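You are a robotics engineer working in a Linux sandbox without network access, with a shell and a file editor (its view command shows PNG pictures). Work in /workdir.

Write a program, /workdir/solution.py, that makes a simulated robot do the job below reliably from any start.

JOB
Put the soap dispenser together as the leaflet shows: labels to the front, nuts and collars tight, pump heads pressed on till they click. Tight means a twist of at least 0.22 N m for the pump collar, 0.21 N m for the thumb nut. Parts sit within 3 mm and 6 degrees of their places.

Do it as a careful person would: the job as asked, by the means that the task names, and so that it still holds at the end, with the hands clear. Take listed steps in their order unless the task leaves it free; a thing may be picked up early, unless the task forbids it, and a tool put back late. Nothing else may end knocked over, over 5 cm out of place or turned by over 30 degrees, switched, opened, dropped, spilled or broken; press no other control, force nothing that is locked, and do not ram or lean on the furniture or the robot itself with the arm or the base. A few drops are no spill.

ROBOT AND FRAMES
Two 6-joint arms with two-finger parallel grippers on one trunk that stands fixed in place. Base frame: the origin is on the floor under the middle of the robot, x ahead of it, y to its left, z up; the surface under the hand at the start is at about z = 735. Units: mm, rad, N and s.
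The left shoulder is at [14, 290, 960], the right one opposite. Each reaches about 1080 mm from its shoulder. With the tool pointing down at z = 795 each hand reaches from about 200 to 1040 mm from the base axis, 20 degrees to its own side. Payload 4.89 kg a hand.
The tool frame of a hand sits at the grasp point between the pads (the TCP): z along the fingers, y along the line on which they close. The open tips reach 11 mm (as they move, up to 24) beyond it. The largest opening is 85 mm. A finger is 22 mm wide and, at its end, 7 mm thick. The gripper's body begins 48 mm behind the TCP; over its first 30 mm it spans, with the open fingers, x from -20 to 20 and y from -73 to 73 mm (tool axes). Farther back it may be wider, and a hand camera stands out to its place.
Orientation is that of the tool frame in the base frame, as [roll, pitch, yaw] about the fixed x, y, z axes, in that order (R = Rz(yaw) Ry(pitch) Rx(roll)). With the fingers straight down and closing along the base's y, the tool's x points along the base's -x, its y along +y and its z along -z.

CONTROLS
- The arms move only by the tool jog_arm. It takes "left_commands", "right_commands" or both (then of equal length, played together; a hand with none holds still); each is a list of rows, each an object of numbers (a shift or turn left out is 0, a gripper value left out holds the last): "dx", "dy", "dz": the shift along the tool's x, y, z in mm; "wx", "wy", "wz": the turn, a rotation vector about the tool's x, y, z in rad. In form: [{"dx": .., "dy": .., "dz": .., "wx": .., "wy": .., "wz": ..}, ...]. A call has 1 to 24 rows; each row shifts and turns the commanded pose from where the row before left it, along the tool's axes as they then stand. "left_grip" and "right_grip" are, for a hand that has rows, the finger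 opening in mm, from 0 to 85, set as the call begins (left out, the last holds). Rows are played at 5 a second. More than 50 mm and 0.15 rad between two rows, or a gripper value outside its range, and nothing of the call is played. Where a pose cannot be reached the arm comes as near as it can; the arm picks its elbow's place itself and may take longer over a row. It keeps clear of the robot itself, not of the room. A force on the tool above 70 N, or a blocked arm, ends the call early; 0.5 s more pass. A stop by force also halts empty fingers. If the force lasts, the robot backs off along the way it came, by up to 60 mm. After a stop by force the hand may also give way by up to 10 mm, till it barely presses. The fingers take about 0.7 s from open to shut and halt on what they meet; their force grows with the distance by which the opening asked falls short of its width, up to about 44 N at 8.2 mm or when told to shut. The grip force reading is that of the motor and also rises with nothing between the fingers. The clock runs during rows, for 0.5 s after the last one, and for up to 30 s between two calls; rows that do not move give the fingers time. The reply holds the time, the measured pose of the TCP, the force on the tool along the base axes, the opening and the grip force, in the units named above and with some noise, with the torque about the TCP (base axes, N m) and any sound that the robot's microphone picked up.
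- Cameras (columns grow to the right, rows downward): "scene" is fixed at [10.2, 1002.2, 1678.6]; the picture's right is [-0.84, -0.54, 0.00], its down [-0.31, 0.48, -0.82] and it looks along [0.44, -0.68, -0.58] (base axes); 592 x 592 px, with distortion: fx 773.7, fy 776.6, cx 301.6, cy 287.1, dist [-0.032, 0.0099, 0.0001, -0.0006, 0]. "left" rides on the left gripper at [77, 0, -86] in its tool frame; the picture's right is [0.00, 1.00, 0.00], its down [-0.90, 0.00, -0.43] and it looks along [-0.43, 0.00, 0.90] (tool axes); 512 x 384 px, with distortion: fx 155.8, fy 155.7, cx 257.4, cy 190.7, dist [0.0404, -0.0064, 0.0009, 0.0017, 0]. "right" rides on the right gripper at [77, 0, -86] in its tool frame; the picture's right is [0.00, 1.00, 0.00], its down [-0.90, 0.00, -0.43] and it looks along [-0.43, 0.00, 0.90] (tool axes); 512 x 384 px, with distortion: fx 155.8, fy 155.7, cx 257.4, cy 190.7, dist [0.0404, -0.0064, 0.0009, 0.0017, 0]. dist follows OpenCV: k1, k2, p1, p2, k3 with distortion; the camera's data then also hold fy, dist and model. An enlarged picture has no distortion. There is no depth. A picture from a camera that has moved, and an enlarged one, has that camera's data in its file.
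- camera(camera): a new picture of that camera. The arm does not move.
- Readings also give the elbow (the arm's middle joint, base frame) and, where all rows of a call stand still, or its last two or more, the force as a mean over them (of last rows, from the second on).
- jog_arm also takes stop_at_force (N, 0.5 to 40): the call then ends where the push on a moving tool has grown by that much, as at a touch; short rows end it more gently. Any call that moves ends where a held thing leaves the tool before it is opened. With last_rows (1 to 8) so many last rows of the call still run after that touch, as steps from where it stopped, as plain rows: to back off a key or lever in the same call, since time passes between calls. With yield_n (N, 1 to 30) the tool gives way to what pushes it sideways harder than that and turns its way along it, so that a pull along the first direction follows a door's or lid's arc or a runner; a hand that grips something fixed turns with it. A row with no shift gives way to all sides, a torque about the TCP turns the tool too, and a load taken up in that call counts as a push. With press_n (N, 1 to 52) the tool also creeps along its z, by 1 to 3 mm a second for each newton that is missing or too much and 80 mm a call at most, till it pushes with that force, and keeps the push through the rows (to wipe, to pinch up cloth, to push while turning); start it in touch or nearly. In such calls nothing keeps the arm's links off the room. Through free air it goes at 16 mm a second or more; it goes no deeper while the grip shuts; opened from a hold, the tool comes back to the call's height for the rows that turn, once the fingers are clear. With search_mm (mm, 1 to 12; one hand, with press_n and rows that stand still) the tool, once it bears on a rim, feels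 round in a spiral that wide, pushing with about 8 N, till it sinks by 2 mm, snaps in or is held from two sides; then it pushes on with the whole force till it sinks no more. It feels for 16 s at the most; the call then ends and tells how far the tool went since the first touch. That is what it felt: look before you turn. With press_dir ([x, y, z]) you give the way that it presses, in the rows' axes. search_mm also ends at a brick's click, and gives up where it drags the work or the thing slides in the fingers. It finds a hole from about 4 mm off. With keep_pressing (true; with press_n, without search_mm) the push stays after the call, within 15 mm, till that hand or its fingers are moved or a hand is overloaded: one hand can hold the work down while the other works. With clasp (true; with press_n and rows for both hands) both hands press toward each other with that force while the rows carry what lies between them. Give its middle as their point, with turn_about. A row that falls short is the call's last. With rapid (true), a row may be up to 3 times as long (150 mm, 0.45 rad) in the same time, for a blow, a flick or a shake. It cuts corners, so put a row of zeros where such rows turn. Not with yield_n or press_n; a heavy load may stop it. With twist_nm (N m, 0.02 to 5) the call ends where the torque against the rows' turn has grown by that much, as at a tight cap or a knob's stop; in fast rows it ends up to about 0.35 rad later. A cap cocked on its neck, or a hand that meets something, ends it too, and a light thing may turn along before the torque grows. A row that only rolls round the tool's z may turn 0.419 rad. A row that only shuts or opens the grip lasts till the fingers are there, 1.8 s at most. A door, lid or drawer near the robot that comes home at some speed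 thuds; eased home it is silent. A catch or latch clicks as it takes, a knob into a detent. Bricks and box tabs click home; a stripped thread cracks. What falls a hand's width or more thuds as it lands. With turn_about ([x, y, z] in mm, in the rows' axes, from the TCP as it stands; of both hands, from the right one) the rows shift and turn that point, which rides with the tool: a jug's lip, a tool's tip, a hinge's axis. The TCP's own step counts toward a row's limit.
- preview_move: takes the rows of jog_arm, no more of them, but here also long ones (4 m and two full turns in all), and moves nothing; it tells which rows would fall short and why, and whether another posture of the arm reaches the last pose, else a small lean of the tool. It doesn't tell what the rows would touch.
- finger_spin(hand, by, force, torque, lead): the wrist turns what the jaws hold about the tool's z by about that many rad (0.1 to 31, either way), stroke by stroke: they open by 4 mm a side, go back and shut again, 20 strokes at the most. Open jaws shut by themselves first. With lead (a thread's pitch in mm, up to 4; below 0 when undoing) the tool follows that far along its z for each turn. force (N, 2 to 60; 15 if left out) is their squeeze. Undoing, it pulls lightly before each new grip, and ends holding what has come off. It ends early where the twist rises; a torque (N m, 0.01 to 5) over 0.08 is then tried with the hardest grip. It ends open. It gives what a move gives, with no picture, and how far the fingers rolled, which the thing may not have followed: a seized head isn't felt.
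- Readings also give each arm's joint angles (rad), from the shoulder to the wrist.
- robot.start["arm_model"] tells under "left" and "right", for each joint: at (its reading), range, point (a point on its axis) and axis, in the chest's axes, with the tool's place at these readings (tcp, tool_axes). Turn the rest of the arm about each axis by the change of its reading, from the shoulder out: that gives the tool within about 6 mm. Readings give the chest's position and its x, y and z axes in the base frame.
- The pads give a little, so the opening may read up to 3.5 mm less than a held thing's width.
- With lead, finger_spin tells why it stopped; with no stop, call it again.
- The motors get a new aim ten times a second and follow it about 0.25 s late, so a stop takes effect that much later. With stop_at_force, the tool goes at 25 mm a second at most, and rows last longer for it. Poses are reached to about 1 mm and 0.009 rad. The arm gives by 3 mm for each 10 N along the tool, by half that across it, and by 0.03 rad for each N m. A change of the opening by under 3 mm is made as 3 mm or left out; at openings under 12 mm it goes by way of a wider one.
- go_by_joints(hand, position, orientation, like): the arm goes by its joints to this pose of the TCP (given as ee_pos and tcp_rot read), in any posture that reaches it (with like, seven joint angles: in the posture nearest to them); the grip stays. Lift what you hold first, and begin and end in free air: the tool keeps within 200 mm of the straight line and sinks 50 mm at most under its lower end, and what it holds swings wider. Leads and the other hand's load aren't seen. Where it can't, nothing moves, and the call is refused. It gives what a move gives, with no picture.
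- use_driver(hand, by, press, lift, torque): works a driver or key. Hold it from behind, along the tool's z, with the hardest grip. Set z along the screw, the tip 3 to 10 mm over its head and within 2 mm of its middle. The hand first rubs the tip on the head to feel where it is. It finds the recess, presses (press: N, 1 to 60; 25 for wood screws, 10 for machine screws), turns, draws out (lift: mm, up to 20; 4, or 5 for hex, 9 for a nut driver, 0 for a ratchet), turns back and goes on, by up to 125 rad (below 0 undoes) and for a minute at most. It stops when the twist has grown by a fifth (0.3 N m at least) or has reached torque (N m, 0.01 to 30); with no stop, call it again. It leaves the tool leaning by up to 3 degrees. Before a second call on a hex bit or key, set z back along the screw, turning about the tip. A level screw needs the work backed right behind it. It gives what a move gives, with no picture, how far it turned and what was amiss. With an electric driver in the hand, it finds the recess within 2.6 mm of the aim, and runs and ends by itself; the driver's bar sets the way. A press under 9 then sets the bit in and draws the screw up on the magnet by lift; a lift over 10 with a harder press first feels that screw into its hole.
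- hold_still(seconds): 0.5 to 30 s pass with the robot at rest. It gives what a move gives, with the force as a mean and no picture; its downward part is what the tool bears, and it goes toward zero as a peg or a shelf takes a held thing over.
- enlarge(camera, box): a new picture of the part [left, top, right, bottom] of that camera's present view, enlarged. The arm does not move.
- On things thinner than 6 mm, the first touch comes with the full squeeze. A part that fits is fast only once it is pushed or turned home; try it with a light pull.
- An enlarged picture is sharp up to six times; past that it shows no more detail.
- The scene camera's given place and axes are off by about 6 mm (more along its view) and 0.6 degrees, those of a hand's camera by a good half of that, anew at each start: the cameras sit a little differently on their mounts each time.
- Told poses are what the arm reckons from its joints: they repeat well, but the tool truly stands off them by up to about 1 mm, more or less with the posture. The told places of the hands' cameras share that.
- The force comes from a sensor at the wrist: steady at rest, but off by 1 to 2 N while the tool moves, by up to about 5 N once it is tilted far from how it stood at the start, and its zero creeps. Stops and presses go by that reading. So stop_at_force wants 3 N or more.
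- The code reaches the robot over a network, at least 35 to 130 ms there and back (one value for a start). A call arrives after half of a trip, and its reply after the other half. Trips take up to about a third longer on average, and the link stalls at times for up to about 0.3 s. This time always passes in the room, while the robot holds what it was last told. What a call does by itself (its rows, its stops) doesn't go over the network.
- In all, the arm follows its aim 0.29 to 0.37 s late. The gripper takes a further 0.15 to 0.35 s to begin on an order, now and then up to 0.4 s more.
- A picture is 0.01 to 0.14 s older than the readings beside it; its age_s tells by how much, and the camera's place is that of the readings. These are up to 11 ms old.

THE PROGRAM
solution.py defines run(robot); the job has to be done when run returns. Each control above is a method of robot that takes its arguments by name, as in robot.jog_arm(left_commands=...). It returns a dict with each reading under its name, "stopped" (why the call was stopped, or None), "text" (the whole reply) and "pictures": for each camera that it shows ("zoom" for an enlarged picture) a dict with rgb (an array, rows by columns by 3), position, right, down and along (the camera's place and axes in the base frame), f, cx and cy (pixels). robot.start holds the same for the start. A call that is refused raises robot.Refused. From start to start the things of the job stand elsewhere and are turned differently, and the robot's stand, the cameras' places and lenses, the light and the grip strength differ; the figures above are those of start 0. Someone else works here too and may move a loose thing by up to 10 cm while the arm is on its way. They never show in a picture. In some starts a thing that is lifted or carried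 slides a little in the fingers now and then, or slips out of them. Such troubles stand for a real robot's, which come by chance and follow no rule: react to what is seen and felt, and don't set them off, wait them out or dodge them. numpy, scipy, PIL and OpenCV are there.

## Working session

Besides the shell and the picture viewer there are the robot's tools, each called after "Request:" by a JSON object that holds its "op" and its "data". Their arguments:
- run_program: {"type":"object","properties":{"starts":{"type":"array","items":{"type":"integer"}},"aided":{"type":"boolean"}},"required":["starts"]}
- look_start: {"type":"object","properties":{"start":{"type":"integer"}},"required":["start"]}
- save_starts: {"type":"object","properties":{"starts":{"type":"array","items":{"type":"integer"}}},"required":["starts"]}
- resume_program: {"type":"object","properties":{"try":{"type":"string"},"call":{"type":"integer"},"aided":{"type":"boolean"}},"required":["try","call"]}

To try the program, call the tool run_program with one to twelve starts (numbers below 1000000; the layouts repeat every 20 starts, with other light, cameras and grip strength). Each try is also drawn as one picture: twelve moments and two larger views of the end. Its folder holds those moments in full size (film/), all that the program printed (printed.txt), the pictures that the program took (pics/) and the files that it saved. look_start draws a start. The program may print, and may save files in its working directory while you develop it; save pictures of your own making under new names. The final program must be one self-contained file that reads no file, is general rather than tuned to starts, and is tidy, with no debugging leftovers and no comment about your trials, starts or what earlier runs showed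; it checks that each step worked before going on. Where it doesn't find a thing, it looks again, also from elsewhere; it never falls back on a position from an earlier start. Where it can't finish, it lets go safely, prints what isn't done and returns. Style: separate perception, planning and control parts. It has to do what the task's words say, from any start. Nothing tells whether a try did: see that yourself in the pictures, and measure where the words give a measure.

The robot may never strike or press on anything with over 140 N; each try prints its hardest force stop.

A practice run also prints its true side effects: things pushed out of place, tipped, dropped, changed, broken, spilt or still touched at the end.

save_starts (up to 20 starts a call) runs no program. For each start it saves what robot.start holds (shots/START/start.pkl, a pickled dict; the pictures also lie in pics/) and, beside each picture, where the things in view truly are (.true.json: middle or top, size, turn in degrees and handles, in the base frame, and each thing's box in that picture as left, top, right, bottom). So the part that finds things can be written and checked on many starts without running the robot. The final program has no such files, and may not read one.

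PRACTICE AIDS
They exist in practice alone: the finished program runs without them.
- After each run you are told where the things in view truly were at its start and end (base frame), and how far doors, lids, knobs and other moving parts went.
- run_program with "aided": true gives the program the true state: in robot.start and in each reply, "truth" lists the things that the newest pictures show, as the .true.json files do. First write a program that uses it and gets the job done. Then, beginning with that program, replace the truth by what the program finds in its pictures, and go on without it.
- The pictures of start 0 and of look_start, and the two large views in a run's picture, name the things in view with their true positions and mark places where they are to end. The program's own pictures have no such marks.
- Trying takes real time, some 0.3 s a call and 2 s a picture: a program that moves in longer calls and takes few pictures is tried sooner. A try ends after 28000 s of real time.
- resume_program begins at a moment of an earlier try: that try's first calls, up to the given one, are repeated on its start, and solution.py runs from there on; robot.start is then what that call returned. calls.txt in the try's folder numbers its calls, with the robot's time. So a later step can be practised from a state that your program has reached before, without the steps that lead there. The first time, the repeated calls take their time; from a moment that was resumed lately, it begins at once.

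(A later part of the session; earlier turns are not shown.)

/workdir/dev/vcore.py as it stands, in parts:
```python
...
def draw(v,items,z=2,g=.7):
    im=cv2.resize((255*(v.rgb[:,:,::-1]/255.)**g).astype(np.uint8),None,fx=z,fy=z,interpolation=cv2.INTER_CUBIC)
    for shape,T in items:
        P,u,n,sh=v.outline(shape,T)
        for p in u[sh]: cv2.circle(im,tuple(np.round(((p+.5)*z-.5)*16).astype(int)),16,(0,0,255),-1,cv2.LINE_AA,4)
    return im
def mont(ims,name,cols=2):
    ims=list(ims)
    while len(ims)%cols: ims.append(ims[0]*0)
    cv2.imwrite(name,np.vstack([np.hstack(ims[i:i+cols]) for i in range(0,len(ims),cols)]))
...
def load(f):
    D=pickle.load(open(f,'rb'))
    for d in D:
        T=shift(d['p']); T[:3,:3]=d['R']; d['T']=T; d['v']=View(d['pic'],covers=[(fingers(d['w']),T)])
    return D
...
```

```bash
cd /workdir && ls && ls src dev runs && cat src/10_geometry.py
```

```text
dev
pics
runs
shots
solution.py
src
start0
viz
dev:
M5.pkl
base.py
exp_common.py
meas1.py
meas2.py
meas3.py
meas4.py
meas5.py
meas6.py
mont.py
montage.py
vcore.py

runs:
002_start1
003_start1
004_start2
005_start5
006_start5
007_start5
008_start5
009_start5
010_start5
011_start5
012_start5
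013_start100
013_start101
013_start108
013_start110
013_start114
013_start115

src:
10_geometry.py
import itertools
from functools import cached_property, lru_cache

import cv2
import numpy as np
from scipy.spatial.transform import Rotation

# =============================================================================
# Geometry: poses are 4x4 matrices; lengths are in mm, angles in rad
# =============================================================================

X, Y, Z = np.eye(3)
DEG = np.pi / 180


def shift(x, y=None, z=None):
    pose = np.eye(4)
    pose[:3, 3] = x if y is None else (x, y, z)
    return pose


def turn(vector):
    pose = np.eye(4)
    pose[:3, :3] = cv2.Rodrigues(np.asarray(vector, float))[0]
    return pose


def turn_of(pose):
    return Rotation.from_matrix(pose[:3, :3]).as_rotvec()


def inverse(pose):
    back = np.eye(4)
    back[:3, :3] = pose[:3, :3].T
    back[:3, 3] = -pose[:3, 3] @ pose[:3, :3]
    return back


def origin(pose):
    return pose[:3, 3].copy()


def placed(pose, point):
    """The same orientation at another point."""
    return shift(np.asarray(point) - origin(pose)) @ pose


def apply(pose, points):
    return np.asarray(points, float) @ pose[:3, :3].T + pose[:3, 3]


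def length(vectors):
    return np.linalg.norm(vectors, axis=-1)


def unit(vectors):
    return vectors / np.maximum(length(vectors), 1e-9)[..., None]


def dot(a, b):
    return (a * b).sum(-1)


def heading(vector):
    return float(np.arctan2(vector[1], vector[0]))


def wrap(angle):
    return (angle + np.pi) % (2 * np.pi) - np.pi


def angle_between(a, b):
    return float(np.arctan2(length(np.cross(a, b)), np.dot(a, b)))


def swing(a, b):
    """The shortest turn that takes direction a to direction b."""
    axis = np.cross(a, b)
    if length(axis) < 1e-6:
        axis = np.cross(a, X if abs(a[0]) < 0.9 else Y)
    return turn(unit(axis) * angle_between(a, b))


def between(a, b, share):
    """The pose at that share of the straight way from a to b."""
    return placed(a @ turn(share * turn_of(inverse(a) @ b)), origin(a) + share * (origin(b) - origin(a)))


def gap(a, b):
    """Distance and angle between two poses."""
    return float(length(origin(a) - origin(b))), float(length(turn_of(inverse(a) @ b)))


def spaced(size, spacing):
    """Evenly spread stations along a stretch that is centred on zero."""
    count = max(1, int(size / spacing + 0.437))
    return ((np.arange(count) + 0.5) / count - 0.5) * size


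def edge_rows(points, tangents, first, second, fillet=0.0, side=0.0):
    """Edge samples: point, tangent, normals of the two faces, fillet radius, side (of a rod's flank)."""
    count = len(points)
    vectors = [np.broadcast_to(v, (count, 3)) for v in (points, tangents, first, second)]
    return np.column_stack(vectors + [np.full(count, fillet), np.full(count, side)])


def circle_rows(centre, radius, facing, spacing, hole=False, fillet=0.0):
    """The rim of a disc, or of a hole, whose flat face looks along +z (facing 1) or -z (-1)."""
    angles = spaced(2 * np.pi, min(spacing / radius, 0.4))
    radial = np.column_stack([np.cos(angles), np.sin(angles), 0 * angles])
    face = facing * Z
    return edge_rows(centre + radius * radial, np.cross(Z, radial), face, face if hole else radial, fillet)


def slab(start, step, half):
    """Where rays enter and leave the stretch -half..half."""
    step = np.where(np.abs(step) < 1e-9, 1e-9, step)
    a, b = (-half - start) / step, (half - start) / step
    return np.minimum(a, b), np.maximum(a, b)


class Box:
    def __init__(self, centre, size, fillet=0.0, lean=(0, 0, 0)):
        self.frame = shift(centre) @ turn(lean)
        self.half = np.asarray(size, float) / 2
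        self.fillet = fillet

    def edges(self, spacing):
        rows = []
        for (along, u, v), su, sv in itertools.product(((X, Y, Z), (Y, Z, X), (Z, X, Y)), (-1, 1), (-1, 1)):
            stations = spaced(2 * (self.half @ along - self.fillet), spacing)
            points = np.outer(stations, along) + (su * u + sv * v) * self.half
            rows.append(edge_rows(points, along, su * u, sv * v, self.fillet))
        return np.vstack(rows)

    def span(self, start, step, grown):
        enter, leave = slab(start, step, self.half + grown - 0.3 * self.fillet)
        return enter.max(-1), leave.min(-1)

    def distance(self, points):
        beyond = np.abs(points) - self.half
        return length(np.maximum(beyond, 0)) + np.minimum(beyond.max(-1), 0)


class Rod:
    def __init__(self, a, b, radius, fillet=0.0, rims=(-1, 1)):
        a, b = np.asarray(a, float), np.asarray(b, float)
        self.frame = shift((a + b) / 2) @ swing(Z, unit(b - a))
        self.half = np.array([radius, radius, length(b - a) / 2])
        self.fillet, self.rims = fillet, rims

    def edges(self, spacing):
        radius, _, half = self.half
        axis = np.outer(spaced(2 * (half - self.fillet), spacing), Z)
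        flanks = [edge_rows(axis, Z, 0, 0, radius, side) for side in (-1, 1)]
        rims = [circle_rows(end * half * Z, radius, end, spacing, fillet=self.fillet) for end in self.rims]
        return np.vstack(flanks + rims)

    def span(self, start, step, grown):
        radius, _, half = self.half + grown - 0.3 * self.fillet
        enter, leave = slab(start[:, 2], step[:, 2], half)
        pace = dot(step[:, :2], step[:, :2]) + 1e-12
        nearest = -dot(start[:, :2], step[:, :2]) / pace
        room = nearest ** 2 - (dot(start[:, :2], start[:, :2]) - radius ** 2) / pace
        reach = np.where(room > 0, np.sqrt(np.abs(room)), -1.0)
        return np.maximum(enter, nearest - reach), np.minimum(leave, nearest + reach)

    def distance(self, points):
        beyond = np.stack([length(points[..., :2]), np.abs(points[..., 2])], -1) - self.half[1:]
        return length(np.maximum(beyond, 0)) + np.minimum(beyond.max(-1), 0)


def disc(radius, low, high, x=0.0, y=0.0, **options):
    return Rod((x, y, low), (x, y, high), radius, **options)


class Shape:
    """A rigid body made of boxes and rods, with further edges (marks) such as the rims of holes."""

    def __init__(self, solids, spacing=4.0, marks=()):
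        self.solids, self.spacing, self.marks = solids, spacing, list(marks)

    @cached_property
    def rows(self):
        rows = []
        for solid in self.solids:
            own = solid.edges(self.spacing)
            own[:, :12] = (own[:, :12].reshape(-1, 3) @ solid.frame[:3, :3].T).reshape(-1, 12)
            own[:, :3] += origin(solid.frame)
            rows.append(own)
        return np.vstack(rows + self.marks)

    @cached_property
    def bounds(self):
        signs = np.array(list(itertools.product((-1, 1), repeat=3)))
        corners = np.vstack([apply(solid.frame, signs * solid.half) for solid in self.solids])
        return corners.min(0), corners.max(0)

    @cached_property
    def middle(self):
        return np.mean(self.bounds, axis=0)

    @cached_property
    def radius(self):
        return float(length(self.bounds[1] - self.middle))

    def hides(self, points, eye, grown=-0.15):
        """Which of the points this shape covers, as seen from the eye."""
        hidden = np.zeros(len(points), bool)
        for solid in self.solids:
            axes = solid.frame[:3, :3]
            enter, leave = solid.span((points - solid.frame[:3, 3]) @ axes, (eye - points) @ axes, grown)
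            hidden |= (enter < leave) & (leave > 0) & (enter < 1)
        return hidden

    def distance(self, points):
        return np.min([s.distance((points - s.frame[:3, 3]) @ s.frame[:3, :3]) for s in self.solids], axis=0)

    def contours(self, eye):
        """Edge samples as seen from the eye: points, outward directions and whether each is in sight."""
        points, tangents, first, second = (self.rows[:, i:i + 3] for i in (0, 3, 6, 9))
        fillet, side = self.rows[:, 12], self.rows[:, 13]
        core = points - fillet[:, None] * (first + second)
        sight = eye - core
        across = unit(np.cross(tangents, sight))
        across *= np.where(side != 0, side, np.where(dot(across, first + second) < 0, -1, 1))[:, None]
        bulge = fillet / np.maximum(length(np.cross(tangents, sight)), 1e-6)
        toward = unit(sight - dot(sight, tangents)[:, None] * tangents)
        outward = across * np.sqrt(np.maximum(1 - bulge ** 2, 0))[:, None] + toward * bulge[:, None]
        points = core + fillet[:, None] * outward
        front = dot(sight, first) > fillet, dot(sight, second) > fillet
        shown = np.where(side != 0, bulge < 0.9, np.where(fillet > 0, front[0] ^ front[1], front[0] | front[1]))
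        shown[shown] = ~self.hides(points[shown], eye)
        return points, outward, shown
```

```bash
cd /workdir && cat dev/vcore.py && cat dev/base.py && cat solution.py | tail -80
```

```text
exec(open('/workdir/src/10_geometry.py').read())
import pickle
PIX=0.5
class View:
    def __init__(s,pic,mount=np.eye(4),covers=()):
        s.rgb=pic['rgb']; s.f=pic['f']; s.c=np.array([pic['cx'],pic['cy']])-PIX
        u,_,vt=np.linalg.svd(np.column_stack([pic['right'],pic['down'],pic['along']]))
        s.told=shift(pic['position']); s.told[:3,:3]=u@vt; s.pose=s.told@mount; s.covers=covers
        im=cv2.GaussianBlur(s.rgb.astype(np.float32),(0,0),0.8)
        s.gx=cv2.Sobel(im,cv2.CV_32F,1,0)/8; s.gy=cv2.Sobel(im,cv2.CV_32F,0,1)/8
    def project(s,P):
        L=apply(inverse(s.pose),P); return L[...,:2]/L[...,2:]*s.f+s.c
    def ray(s,u): return s.pose[:3,:3]@np.r_[(np.array(u)-s.c)/s.f,1]
    def plane(s,u,z): r=s.ray(u); return origin(s.pose)+r*(z-s.pose[2,3])/r[2]
    def outline(s,shape,T):
        P,o,sh=shape.contours(apply(inverse(T),origin(s.pose))); P=apply(T,P); o=o@T[:3,:3].T
        u=s.project(P); n=unit((o@s.pose[:3,:3])[:,:2])
        sh&=(u>4).all(1)&(u<np.array(s.rgb.shape[1::-1])-5).all(1)
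        for c,Tc in s.covers: sh&=~c.hides(apply(inverse(Tc),P),apply(inverse(Tc),origin(s.pose)),3)
        return P,u,n,sh
    def seek(s,u,n,r):
        k=np.arange(-r-.5,r+.51,.5); m=(u[:,None]+n[:,None]*k[None,:,None]).astype(np.float32)
        g=cv2.remap(s.gx,m,None,cv2.INTER_CUBIC)*n[:,None,:1]+cv2.remap(s.gy,m,None,cv2.INTER_CUBIC)*n[:,None,1:]
        g=length(g); a,b,c=g[:,:-2],g[:,1:-1],g[:,2:]
        sc=np.where((b>a)&(b>=c),b**.5,0)*np.exp(-.5*(k[1:-1]/r)**2); j=sc.argmax(1); i=np.arange(len(u))
        a,b,c=a[i,j],b[i,j],c[i,j]
        return k[1:-1][j]+.25*(a-c)/np.minimum(a-2*b+c,-1e-6)*(sc[i,j]>0), (sc[i,j]>0)*b**2/(b**2+9)
def draw(v,items,z=2,g=.7):
    im=cv2.resize((255*(v.rgb[:,:,::-1]/255.)**g).astype(np.uint8),None,fx=z,fy=z,interpolation=cv2.INTER_CUBIC)
    for shape,T in items:
        P,u,n,sh=v.outline(shape,T)
        for p in u[sh]: cv2.circle(im,tuple(np.round(((p+.5)*z-.5)*16).astype(int)),16,(0,0,255),-1,cv2.LINE_AA,4)
    return im
def mont(ims,name,cols=2):
    ims=list(ims)
    while len(ims)%cols: ims.append(ims[0]*0)
    cv2.imwrite(name,np.vstack([np.hstack(ims[i:i+cols]) for i in range(0,len(ims),cols)]))
def tw(x): return shift(x[:3])@turn(np.array(x[3:6])/100)
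def genfit(scene,x,sig,radii=(12,8,6,4,3,2,2,2)):
    """scene(x)-> list of (view,shape,T) with view.pose set"""
    x=np.array(x,float); x0=x.copy(); sig=np.array(sig,float)
    for r in radii:
        base=[]
        for v,s,T in scene(x):
            P,u,n,sh=v.outline(s,T)
            d,w=v.seek(u[sh],n[sh],r) if sh.any() else (np.zeros(0),np.zeros(0)); base.append((u[sh],n[sh],sh,d,w))
        J=[]
        for k in range(len(x)):
            y=x.copy(); y[k]+=1e-5
            J.append(np.concatenate([dot(v.outline(s,T)[1][b[2]]-b[0],b[1])/1e-5 for (v,s,T),b in zip(scene(y),base)]))
        J=np.array(J).T; d=np.concatenate([b[3] for b in base]); w0=np.concatenate([b[4] for b in base]); dx=np.zeros(len(x))
        for it in range(8):
            e=d-J@dx; w=w0/(1+(e/max(r/(1+it),.5))**2)**2
            H=J.T@(J*w[:,None])+np.diag(1/sig**2); dx=np.linalg.solve(H,J.T@(w*d)-(x-x0)/sig**2)
        x+=dx
    scene(x)
    return x,np.sqrt(np.diag(np.linalg.inv(H)))*.5,[round(float(np.mean((np.abs(b[3])<.7)*b[4])),2) for b in base if len(b[3])]
def fingers(w): 
    tip=11+np.sqrt(57.15**2-(w/2-4.9)**2)-43.04
    return Shape([Box((0,s*(w/2+6),tip-40),(22,12,80)) for s in (-1,1)])
def load(f):
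    D=pickle.load(open(f,'rb'))
    for d in D:
        T=shift(d['p']); T[:3,:3]=d['R']; d['T']=T; d['v']=View(d['pic'],covers=[(fingers(d['w']),T)])
    return D
np.set_printoptions(precision=2,suppress=True,linewidth=180)
import numpy as np, time, pickle
from scipy.spatial.transform import Rotation as Rot
def Rz(a): return Rot.from_euler('z',a).as_matrix()
def Ry(a): return Rot.from_euler('y',a).as_matrix()
def Rx(a): return Rot.from_euler('x',a).as_matrix()
DOWN=np.diag([-1.,1,-1])
class Arm:
    def __init__(s,robot,side):
        s.robot=robot; s.side=side; s.take(robot.start)
    def take(s,r):
        s.r=r
        s.p=np.array(r[s.side+'_ee_pos'],float); s.R=Rot.from_euler('xyz',r[s.side+'_tcp_rot']).as_matrix()
        s.F=np.array(r[s.side+'_contact_force']); s.w=r[s.side+'_grip_width']
        return r
    def rows(s,p,R,step=40,astep=0.13):
        rv=Rot.from_matrix(s.R.T@R).as_rotvec(); d=np.array(p,float)-s.p
        n=max(1,int(np.ceil(max(np.linalg.norm(d)/step,np.linalg.norm(rv)/astep))))
        out=[];Rc=s.R.copy()
        for i in range(n):
            t=Rc.T@d/n; out.append(dict(zip(('dx','dy','dz','wx','wy','wz'),map(float,[*t,*(rv/n)]))))
            Rc=Rc@Rot.from_rotvec(rv/n).as_matrix()
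        return out
    def jog(s,rows,grip=None,**k):
        a={s.side+'_commands':rows}
        if grip is not None: a[s.side+'_grip']=float(grip)
        return s.take(s.robot.jog_arm(**a,**k))
    def go(s,p,R=None,grip=None,step=40,**k):
        rows=s.rows(p,s.R if R is None else R,step)
        for i in range(0,len(rows),24):
            r=s.jog(rows[i:i+24],grip,**k)
            if r['stopped']: break
        return r
def proj(c,P):
    d=np.array(P,float)-c['position']; z=d@c['along']; x=d@c['right']/z; y=d@c['down']/z
    k=c.get('dist',[0]*5); r2=x*x+y*y; g=1+k[0]*r2+k[1]*r2*r2
    return np.array([c['f']*x*g+c['cx'],c['f']*y*g+c['cy']])
def zoom(robot,cam,c,P,z=6):
    u,v=proj(c,P); h,w=c['rgb'].shape[:2]
    u=np.clip(u,w/z/2,w-w/z/2); v=np.clip(v,h/z/2,h-h/z/2)
    return robot.enlarge(camera=cam,box=[float(u-w/z/2),float(v-h/z/2),float(u+w/z/2),float(v+h/z/2)])
def handcam(a):
    c=dict(f=155.8,cx=257.4,cy=190.7,dist=[.0404,-.0064],rgb=np.zeros((384,512)))
    c['position']=a.p+a.R@[77,0,-86]; c['right']=a.R@[0,1,0]; c['down']=a.R@[-.902,0,-.4313]; c['along']=a.R@[-.4313,0,.902]
    return c
import numpy as np, time, pickle
from scipy.spatial.transform import Rotation as Rot
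def Rz(a): return Rot.from_euler('z',a).as_matrix()
def Ry(a): return Rot.from_euler('y',a).as_matrix()
def Rx(a): return Rot.from_euler('x',a).as_matrix()
DOWN=np.diag([-1.,1,-1])
class Arm:
    def __init__(s,robot,side):
        s.robot=robot; s.side=side; s.take(robot.start)
    def take(s,r):
        s.r=r
        s.p=np.array(r[s.side+'_ee_pos'],float); s.R=Rot.from_euler('xyz',r[s.side+'_tcp_rot']).as_matrix()
        s.F=np.array(r[s.side+'_contact_force']); s.w=r[s.side+'_grip_width']
        return r
    def rows(s,p,R,step=40,astep=0.13):
        rv=Rot.from_matrix(s.R.T@R).as_rotvec(); d=np.array(p,float)-s.p
        n=max(1,int(np.ceil(max(np.linalg.norm(d)/step,np.linalg.norm(rv)/astep))))
        out=[];Rc=s.R.copy()
        for i in range(n):
            t=Rc.T@d/n; out.append(dict(zip(('dx','dy','dz','wx','wy','wz'),map(float,[*t,*(rv/n)]))))
            Rc=Rc@Rot.from_rotvec(rv/n).as_matrix()
        return out
    def jog(s,rows,grip=None,**k):
        a={s.side+'_commands':rows}
        if grip is not None: a[s.side+'_grip']=float(grip)
        return s.take(s.robot.jog_arm(**a,**k))
    def go(s,p,R=None,grip=None,step=40,**k):
        rows=s.rows(p,s.R if R is None else R,step)
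        for i in range(0,len(rows),24):
            r=s.jog(rows[i:i+24],grip,**k)
            if r['stopped']: break
        return r
def proj(c,P):
    d=np.array(P,float)-c['position']; z=d@c['along']; x=d@c['right']/z; y=d@c['down']/z
    k=c.get('dist',[0]*5); r2=x*x+y*y; g=1+k[0]*r2+k[1]*r2*r2
    return np.array([c['f']*x*g+c['cx'],c['f']*y*g+c['cy']])
def zoom(robot,cam,c,P,z=6):
    u,v=proj(c,P); h,w=c['rgb'].shape[:2]
    u=np.clip(u,w/z/2,w-w/z/2); v=np.clip(v,h/z/2,h-h/z/2)
    return robot.enlarge(camera=cam,box=[float(u-w/z/2),float(v-h/z/2),float(u+w/z/2),float(v+h/z/2)])
def handcam(a):
    c=dict(f=155.8,cx=257.4,cy=190.7,dist=[.0404,-.0064],rgb=np.zeros((384,512)))
    c['position']=a.p+a.R@[77,0,-86]; c['right']=a.R@[0,1,0]; c['down']=a.R@[-.902,0,-.4313]; c['along']=a.R@[-.4313,0,.902]
    return c
def run(robot):
    t0=time.time()
    seen={(t['name'],tuple(t['centre'])):t for t in robot.start['truth']}
    g=lambda n:[t for t in seen.values() if n in t['name']]
    bar=np.array(g('bar')[0]['centre']); Yb=Rz(np.radians(g('bar')[0]['yaw']+90)); D=[]
    def Bp(x,y,z): return bar*[1,1,0]+[0,0,747]+Yb@[y,-x,z]
    def snap(a,tag,P,z):
        r=zoom(robot,a.side,handcam(a),P,z)
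        for t in r['truth']: seen[(t['name'],tuple(t['centre']))]=t
        D.append(dict(tag=tag,side=a.side,p=a.p,R=a.R,w=a.w,pic=r['pictures']['zoom'],P=P))
    def view(a,P,R,d,al=(-.45,0,.9)):
        al=R@np.array(al)/np.linalg.norm(al)
        a.go(P-al*d-R@[77,0,-86],R); a.jog([{}])
    L=Arm(robot,'left'); Rr=Arm(robot,'right')
    for a,s in ((L,1),(Rr,-1)):
        a.go([600,s*260,1130],Ry(-.15)@DOWN); a.jog([{}])
    for a,s in ((L,1),(Rr,-1)):
        snap(a,'first',[640,s*260,747],1); snap(a,'first2',[620,0,747],2.2)
    Rr.go([400,-450,1080],DOWN)
    for a,s in ((L,1),(Rr,-1)):
        for x,yaw,tx,ty,al,z in ((60,0,0,0,(-.5,-.35*s,.87),2),(50,1.6,0,0,(-.55,.25,.83),2.2),(-20,0,0,0,(-.5,.35*s,.87),2),(50,-1.6,0,0,(-.55,.25,.83),2.2),(50,0,.55*s,0,(-.5,0,.87),2.2),(20,0,0,-.65,(-.5,0,.87),2.2)):
            P=Bp(-s*x,0,15); view(a,P,Rz(yaw)@Rx(-tx)@Ry(ty)@DOWN,260,al); snap(a,'cal',P,z)
        a.go([a.p[0],a.p[1],1060],DOWN)
        for x,y in (((-330,-30),(-380,170),(0,100)) if s==1 else ((280,80),)):
            P=Bp(x,y,0); view(a,P,DOWN,430,(-.22,0,.975)); snap(a,'survey',P,2)
        for n in (('stand','bottle','collar','nut') if s==1 else ('tag','head','dip')):
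            for t in g(n)[:3 if n not in ('tag','dip') else 1]:
                P=np.array(t['centre'])+[0,0,50*(n=='dip')-40*(n=='stand')]; far=np.hypot(P[0]-60,P[1]-420*s)>780
                view(a,P,Ry(-.2*far)@DOWN,(1060-P[2])/.95,(-.35,0,.94)); snap(a,t['name'],P,dict(stand=2.2,bottle=3.5).get(n,6))
        a.go([a.p[0],a.p[1],1060],DOWN); a.go([400,450*s,1080],DOWN)
    pickle.dump(D,open('data.pkl','wb')); pickle.dump(list(seen.values()),open('truth.pkl','wb'))
    print(len(seen),time.time()-t0,t0)
```

View /workdir/start0/pics/000_scene.png

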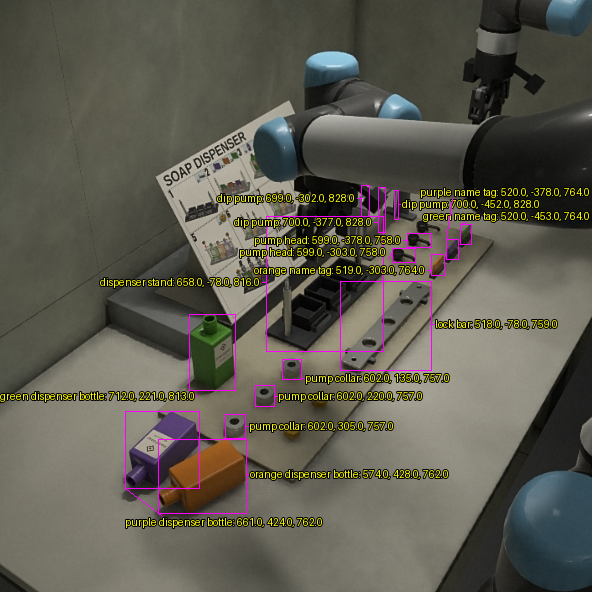

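```bash
cd /workdir && cat > /tmp/v1.py <<'E'
exec(open('dev/vcore.py').read())
import sys
ims=[]
for s in (100,101,108,110,114,115):
    D=load(f'runs/013_start{s}/data.pkl')
    print(s,[(d['tag'],d['side'][0]) for d in D] if s==100 else len(D))
    ims+= [draw(d['v'],[],1) for d in D[:2]]
mont(ims,'viz/a.png',4)
T=pickle.load(open('runs/013_start100/truth.pkl','rb'))
for t in T: print(t)
E
python3 /tmp/v1.py; cat dev/exp_common.py
```

```text
100 [('first', 'l'), ('first2', 'l'), ('first', 'r'), ('first2', 'r'), ('cal', 'l'), ('cal', 'l'), ('cal', 'l'), ('cal', 'l'), ('cal', 'l'), ('cal', 'l'), ('survey', 'l'), ('survey', 'l'), ('survey', 'l'), ('dispenser stand', 'l'), ('green dispenser bottle', 'l'), ('orange dispenser bottle', 'l'), ('purple dispenser bottle', 'l'), ('pump collar', 'l'), ('pump collar', 'l'), ('pump collar', 'l'), ('cal', 'r'), ('cal', 'r'), ('cal', 'r'), ('cal', 'r'), ('cal', 'r'), ('cal', 'r'), ('survey', 'r'), ('green name tag', 'r'), ('pump head', 'r'), ('pump head', 'r'), ('dip pump', 'r')]
101 32
108 31
110 31
114 31
115 31
{'name': 'dispenser stand', 'centre': [658.0, -78.0, 816.0], 'size': [304.0, 94.0, 138.0], 'yaw': -90.0, 'tilt': 0, 'foot_top_z': [747.0, 885.0]}
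{'name': 'green dispenser bottle', 'centre': [712.0, 221.0, 813.0], 'size': [54.0, 54.0, 133.0], 'yaw': -94.0, 'tilt': 0, 'foot_top_z': [747.0, 880.0]}
{'name': 'dip pump', 'centre': [699.0, -302.0, 828.0], 'size': [24.0, 23.0, 154.0], 'yaw': -90.0, 'tilt': 0, 'foot_top_z': [751.0, 905.0]}
{'name': 'green name tag', 'centre': [520.0, -453.0, 764.0], 'size': [46.0, 5.0, 34.0], 'yaw': -90.0, 'tilt': 0, 'foot_top_z': [747.0, 781.0]}
{'name': 'orange dispenser bottle', 'centre': [574.0, 428.0, 762.0], 'size': [54.0, 54.0, 133.0], 'yaw': 161.0, 'tilt': 90, 'foot_top_z': [735.0, 789.0]}
{'name': 'dip pump', 'centre': [700.0, -377.0, 828.0], 'size': [24.0, 23.0, 154.0], 'yaw': -90.0, 'tilt': 0, 'foot_top_z': [751.0, 905.0]}
{'name': 'orange name tag', 'centre': [519.0, -303.0, 764.0], 'size': [46.0, 5.0, 34.0], 'yaw': -90.0, 'tilt': 0, 'foot_top_z': [747.0, 781.0]}
{'name': 'purple dispenser bottle', 'centre': [661.0, 424.0, 762.0], 'size': [54.0, 54.0, 133.0], 'yaw': 2.0, 'tilt': 90, 'foot_top_z': [735.0, 789.0]}
{'name': 'dip pump', 'centre': [700.0, -452.0, 828.0], 'size': [24.0, 23.0, 154.0], 'yaw': -90.0, 'tilt': 0, 'foot_top_z': [751.0, 905.0]}
{'name': 'purple name tag', 'centre': [520.0, -378.0, 764.0], 'size': [46.0, 5.0, 34.0], 'yaw': -90.0, 'tilt': 0, 'foot_top_z': [747.0, 781.0]}
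{'name': 'lock bar', 'centre': [518.0, -78.0, 759.0], 'size': [300.0, 40.0, 5.0], 'yaw': -90.0, 'tilt': 0, 'foot_top_z': [757.0, 762.0]}
{'name': 'pump collar', 'centre': [602.0, 220.0, 757.0], 'size': [34.0, 34.0, 20.0], 'yaw': -90.0, 'tilt': 0, 'foot_top_z': [747.0, 767.0]}
{'name': 'pump head', 'centre': [599.0, -303.0, 758.0], 'size': [26.0, 56.0, 23.0], 'yaw': -90.0, 'tilt': 0, 'foot_top_z': [747.0, 770.0]}
{'name': 'pump collar', 'centre': [602.0, 305.0, 757.0], 'size': [34.0, 34.0, 20.0], 'yaw': -90.0, 'tilt': 0, 'foot_top_z': [747.0, 767.0]}
{'name': 'pump head', 'centre': [599.0, -378.0, 758.0], 'size': [26.0, 56.0, 23.0], 'yaw': -90.0, 'tilt': 0, 'foot_top_z': [747.0, 770.0]}
{'name': 'pump collar', 'centre': [602.0, 135.0, 757.0], 'size': [34.0, 34.0, 20.0], 'yaw': -90.0, 'tilt': 0, 'foot_top_z': [747.0, 767.0]}
def tip(w): return 11+np.sqrt(57.15**2-(w/2-4.9)**2)-43.04
def rep(a,msg):
    r=a.r; s=a.side
    extra=[l for l in r['text'].split('\n') if not any(l.startswith(k) for k in ('time_s','left_','right_','chest','left joints','right joints'))]
    print(f"{msg}: t={r['time_s']} p={a.p} rot={r[s+'_tcp_rot']} F={a.F} M={r[s+'_wrist_torque']} w={a.w} g={r[s+'_gripper_force']} {[e[:230] if 'as much as was asked; the comm' not in e else 'TOUCH' for e in extra]}")
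Y0=Rz(0.0065)
def S(x,y,z): return np.array([695.7,-14.04,747])+Y0@np.array([y,-x,z])
def up(a,z): a.go([a.p[0],a.p[1],z])
def pick(a,xy,ztip,w,R,op=14,hi=960):
    a.go([*xy,hi],R,grip=min(85,w+op)); a.go([*xy,ztip+tip(w)+20],R); a.go([*xy,ztip+tip(w)],R,step=10,stop_at_force=8); rep(a,' at')
    a.jog([{}],grip=max(0,w-10)); rep(a,' shut'); a.go(a.p+[0,0,20],step=5); rep(a,' lifted'); up(a,hi); rep(a,' up')
def put(a,P,R,h=25,f=5,over=2):
    a.go([P[0],P[1],a.p[2]],R); a.go(P+[0,0,h],R); a.go(P+[0,0,h],R); rep(a,' over %s'%P.round(1)); zoom(a.robot,a.side,handcam(a),a.p+[0,0,-30],2.5)
    a.go(P-[0,0,over],R,step=3,stop_at_force=f); rep(a,' down')
def rel(a,w,hi=960):
    a.jog([{}],grip=w); rep(a,' open'); up(a,hi)
def tr(robot,a,n):
    r=robot.camera(camera=a.side); print([(t['name'],t['centre'],t['yaw'],t['tilt'],t['foot_top_z']) for t in r['truth'] if n in t['name'] or 'stand' in t['name']])
```

View /workdir/viz/a.png

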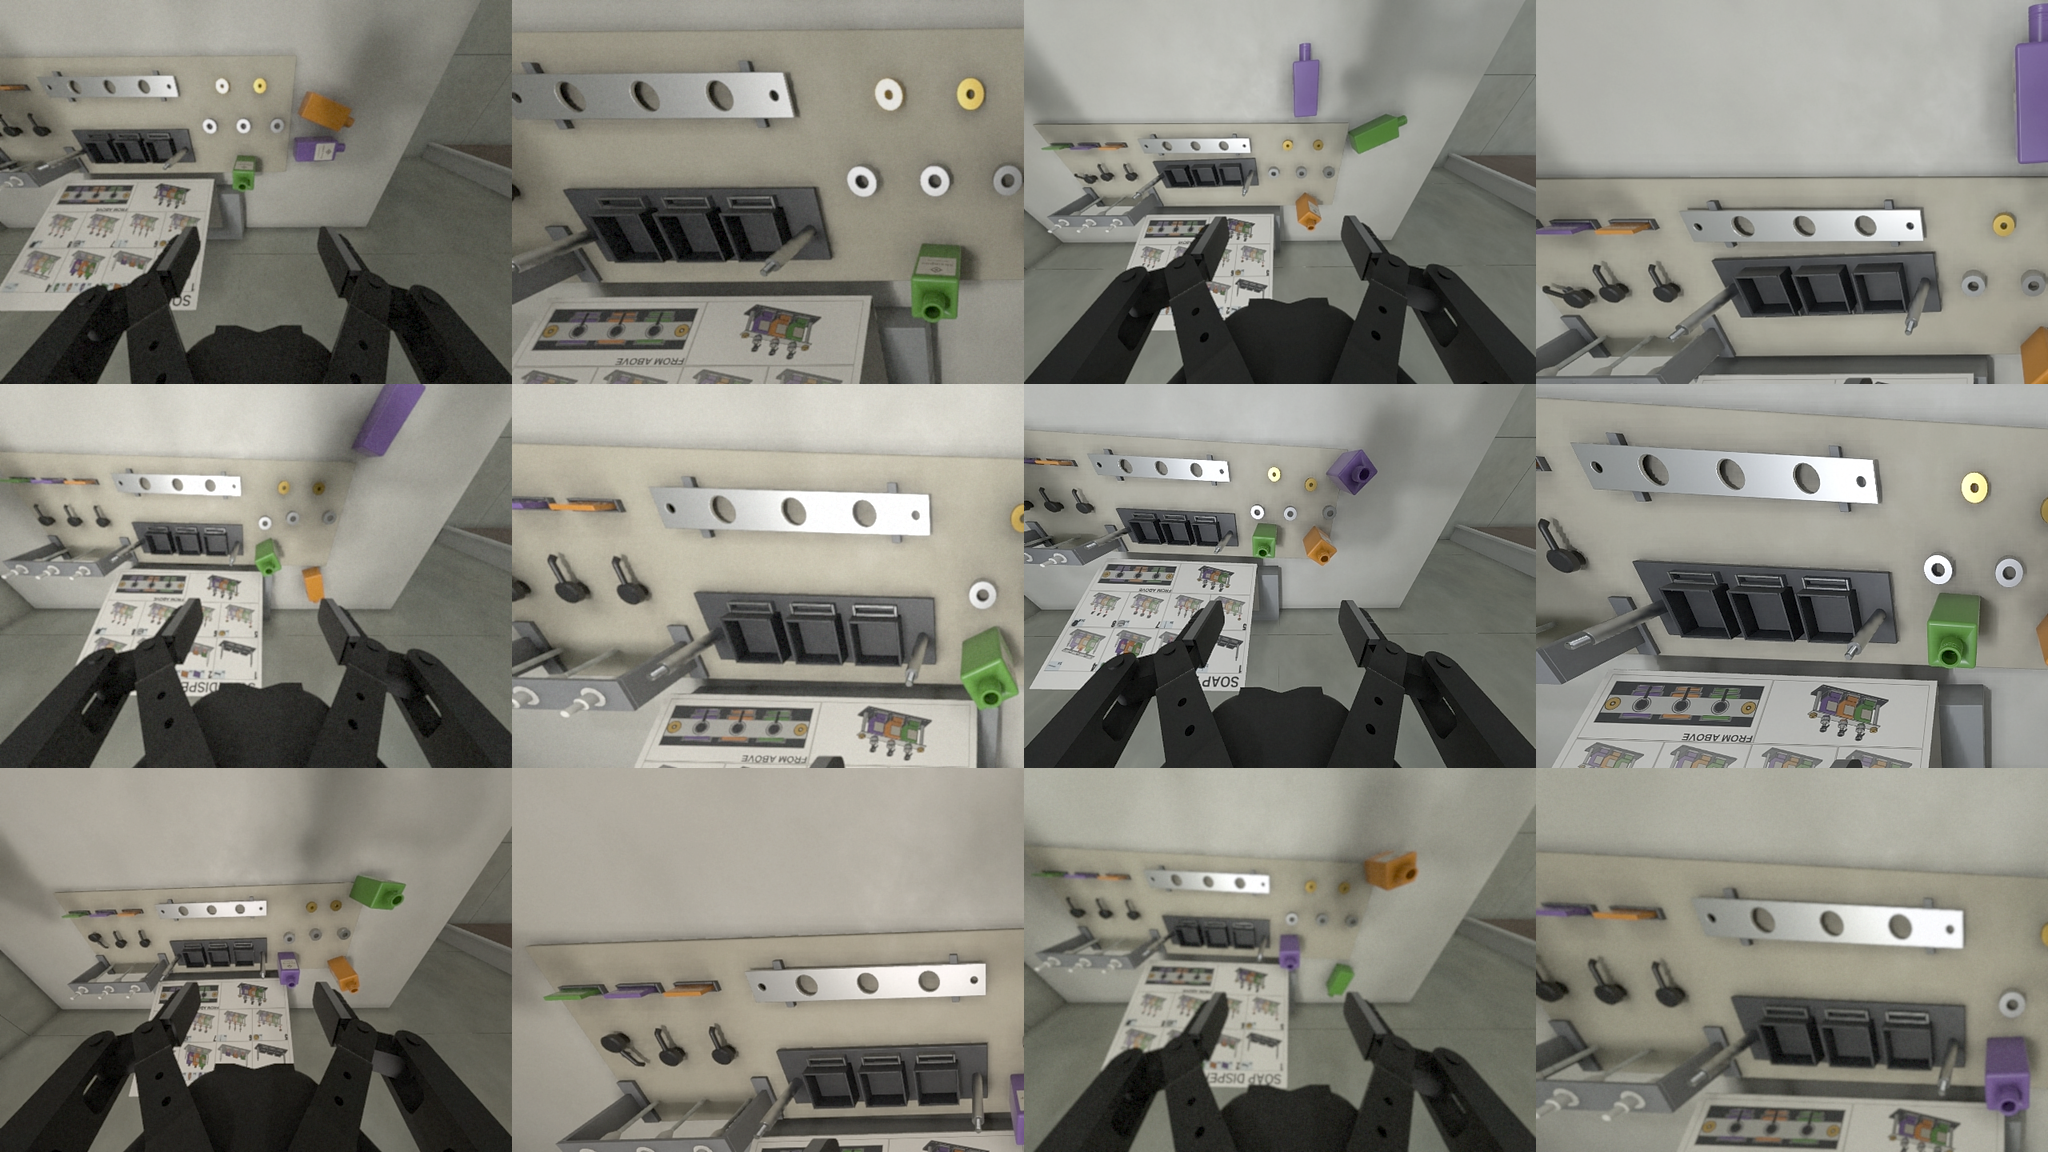

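```bash
cd /workdir && cat > /tmp/v2.py <<'E'
exec(open('dev/vcore.py').read())
import json,glob
s=pickle.load(open('shots/0/start.pkl','rb'))
print([k for k in s])
print(json.dumps(s['arm_model'])[:2600])
for i in range(20):
    T={}
    for f in glob.glob(f'shots/{i}/**/*.true.json',recursive=True):
        j=json.load(open(f)); j=j if isinstance(j,list) else j.get('things',j)
        for t in j: T[t['name']]=t
    print(i,[(T[n]['centre'][:2],T[n]['yaw']) for n in ('lock bar','dispenser stand') if n in T])
ims=[]
for s in (100,110,115):
    D=load(f'runs/013_start{s}/data.pkl')
    for tag in ('survey','name tag','green dispenser','dip'):
        ims.append(draw([d for d in D if tag in d['tag']][-1]['v'],[],1))
mont(ims,'viz/a.png',4)
E
python3 /tmp/v2.py
```

```text
['stopped', 'text', 'time_s', 'left_ee_pos', 'left_tcp_rot', 'left_contact_force', 'left_wrist_torque', 'left_grip_width', 'left_gripper_force', 'left_joint angles', 'left_elbow', 'right_ee_pos', 'right_tcp_rot', 'right_contact_force', 'right_wrist_torque', 'right_grip_width', 'right_gripper_force', 'right_joint angles', 'right_elbow', 'chest position', 'chest axes', 'pictures', 'arm_model']
{"left": {"at": [0.33964, 0.21485, 0.0, 1.63241, 1.84795, 1.57062, 0.34016], "range": [[-2.96706, 2.96706], [-1.65806, 1.95477], [0.0, 0.0], [0.03491, 2.86234], [-1.15192, 4.76475], [-2.96706, 2.96706], [-3.05433, 3.05433]], "point": [[60.0, 420.0, 0.0], [14.0, 289.9, 0.0], [14.0, 289.9, 0.0], [143.1, 383.2, 415.2], [498.7, 257.6, 308.2], [456.4, 137.8, 308.2], [550.7, 104.5, 208.3]], "axis": [[0.0, 0.0, -1.0], [0.3331, 0.9429, 0.0], [0.0, 0.0, 0.0], [0.3331, 0.9429, 0.0], [-0.3331, -0.9429, 0.0], [0.9429, -0.3331, 0.0007], [-0.0007, 0.0003, 1.0]], "slides": [false, false, false, false, false, false, false], "tcp": [550.8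, 104.4, 66.2], "tool_axes": [[-1.0, -0.0005, -0.0007], [-0.0005, 1.0, -0.0003], [0.0007, -0.0003, -1.0]]}, "right": {"at": [-0.20665, -0.20403, 0.0, 1.93941, 1.73852, 1.57132, -0.20926], "range": [[-2.96706, 2.96706], [-1.65806, 1.95477], [0.0, 0.0], [0.03491, 2.86234], [-1.15192, 4.76475], [-2.96706, 2.96706], [-3.05433, 3.05433]], "point": [[60.0, -420.0, 0.0], [88.3, -284.9, 0.0], [88.3, -284.9, 0.0], [-22.8, -395.5, 416.2], [355.6, -474.8, 352.0], [381.7, -350.5, 352.0], [479.9, -371.2, 252.3]], "axis": [[0.0, 0.0, 1.0], [0.2052, 0.9787, 0.0], [0.0, 0.0, 0.0], [0.2052, 0.9787, 0.0], [-0.2052, -0.9787, 0.0], [-0.9787, 0.2052, -0.0031], [0.003, -0.0011, -1.0]], "slides": [false, false, false, false, false, false, false], "tcp": [480.3, -371.3, 110.2], "tool_axes": [[-1.0, -0.0025, -0.003], [-0.0025, 1.0, -0.0011], [0.003, -0.0011, -1.0]]}}
0 [([518.0, -78.0], -90.0), ([658.0, -78.0], -90.0)]
1 [([660.0, 18.0], -90.0), ([750.0, 28.0], 92.0)]
2 [([536.0, 6.0], -85.0), ([675.0, 18.0], -85.0)]
3 [([521.0, -16.0], -88.0), ([661.0, -11.0], -88.0)]
4 [([559.0, 41.0], -91.0), ([699.0, 38.0], -91.0)]
5 [([551.0, -15.0], -90.0), ([691.0, -14.0], -90.0)]
6 [([537.0, -24.0], -91.0), ([677.0, -25.0], -91.0)]
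7 [([556.0, -23.0], -91.0), ([696.0, -25.0], -91.0)]
8 [([553.0, 63.0], -91.0), ([693.0, 59.0], -91.0)]
9 [([569.0, 41.0], -87.0), ([709.0, 49.0], -87.0)]
10 [([520.0, -12.0], -93.0), ([660.0, -18.0], -93.0)]
11 [([572.0, 14.0], -90.0), ([685.0, 20.0], -81.0)]
12 [([520.0, 19.0], -91.0), ([660.0, 16.0], -91.0)]
13 [([575.0, 4.0], -88.0), ([702.0, 16.0], 87.0)]
14 [([652.0, 133.0], -88.0), ([792.0, 137.0], -88.0)]
15 [([576.0, 71.0], -93.0), ([716.0, 65.0], -93.0)]
16 [([591.0, 9.0], -85.0), ([730.0, 22.0], -85.0)]
17 [([540.0, 6.0], -91.0), ([680.0, 3.0], -91.0)]
18 [([584.0, -77.0], -92.0), ([724.0, -81.0], -92.0)]
19 [([624.0, 84.0], -93.0), ([764.0, 77.0], -93.0)]
```

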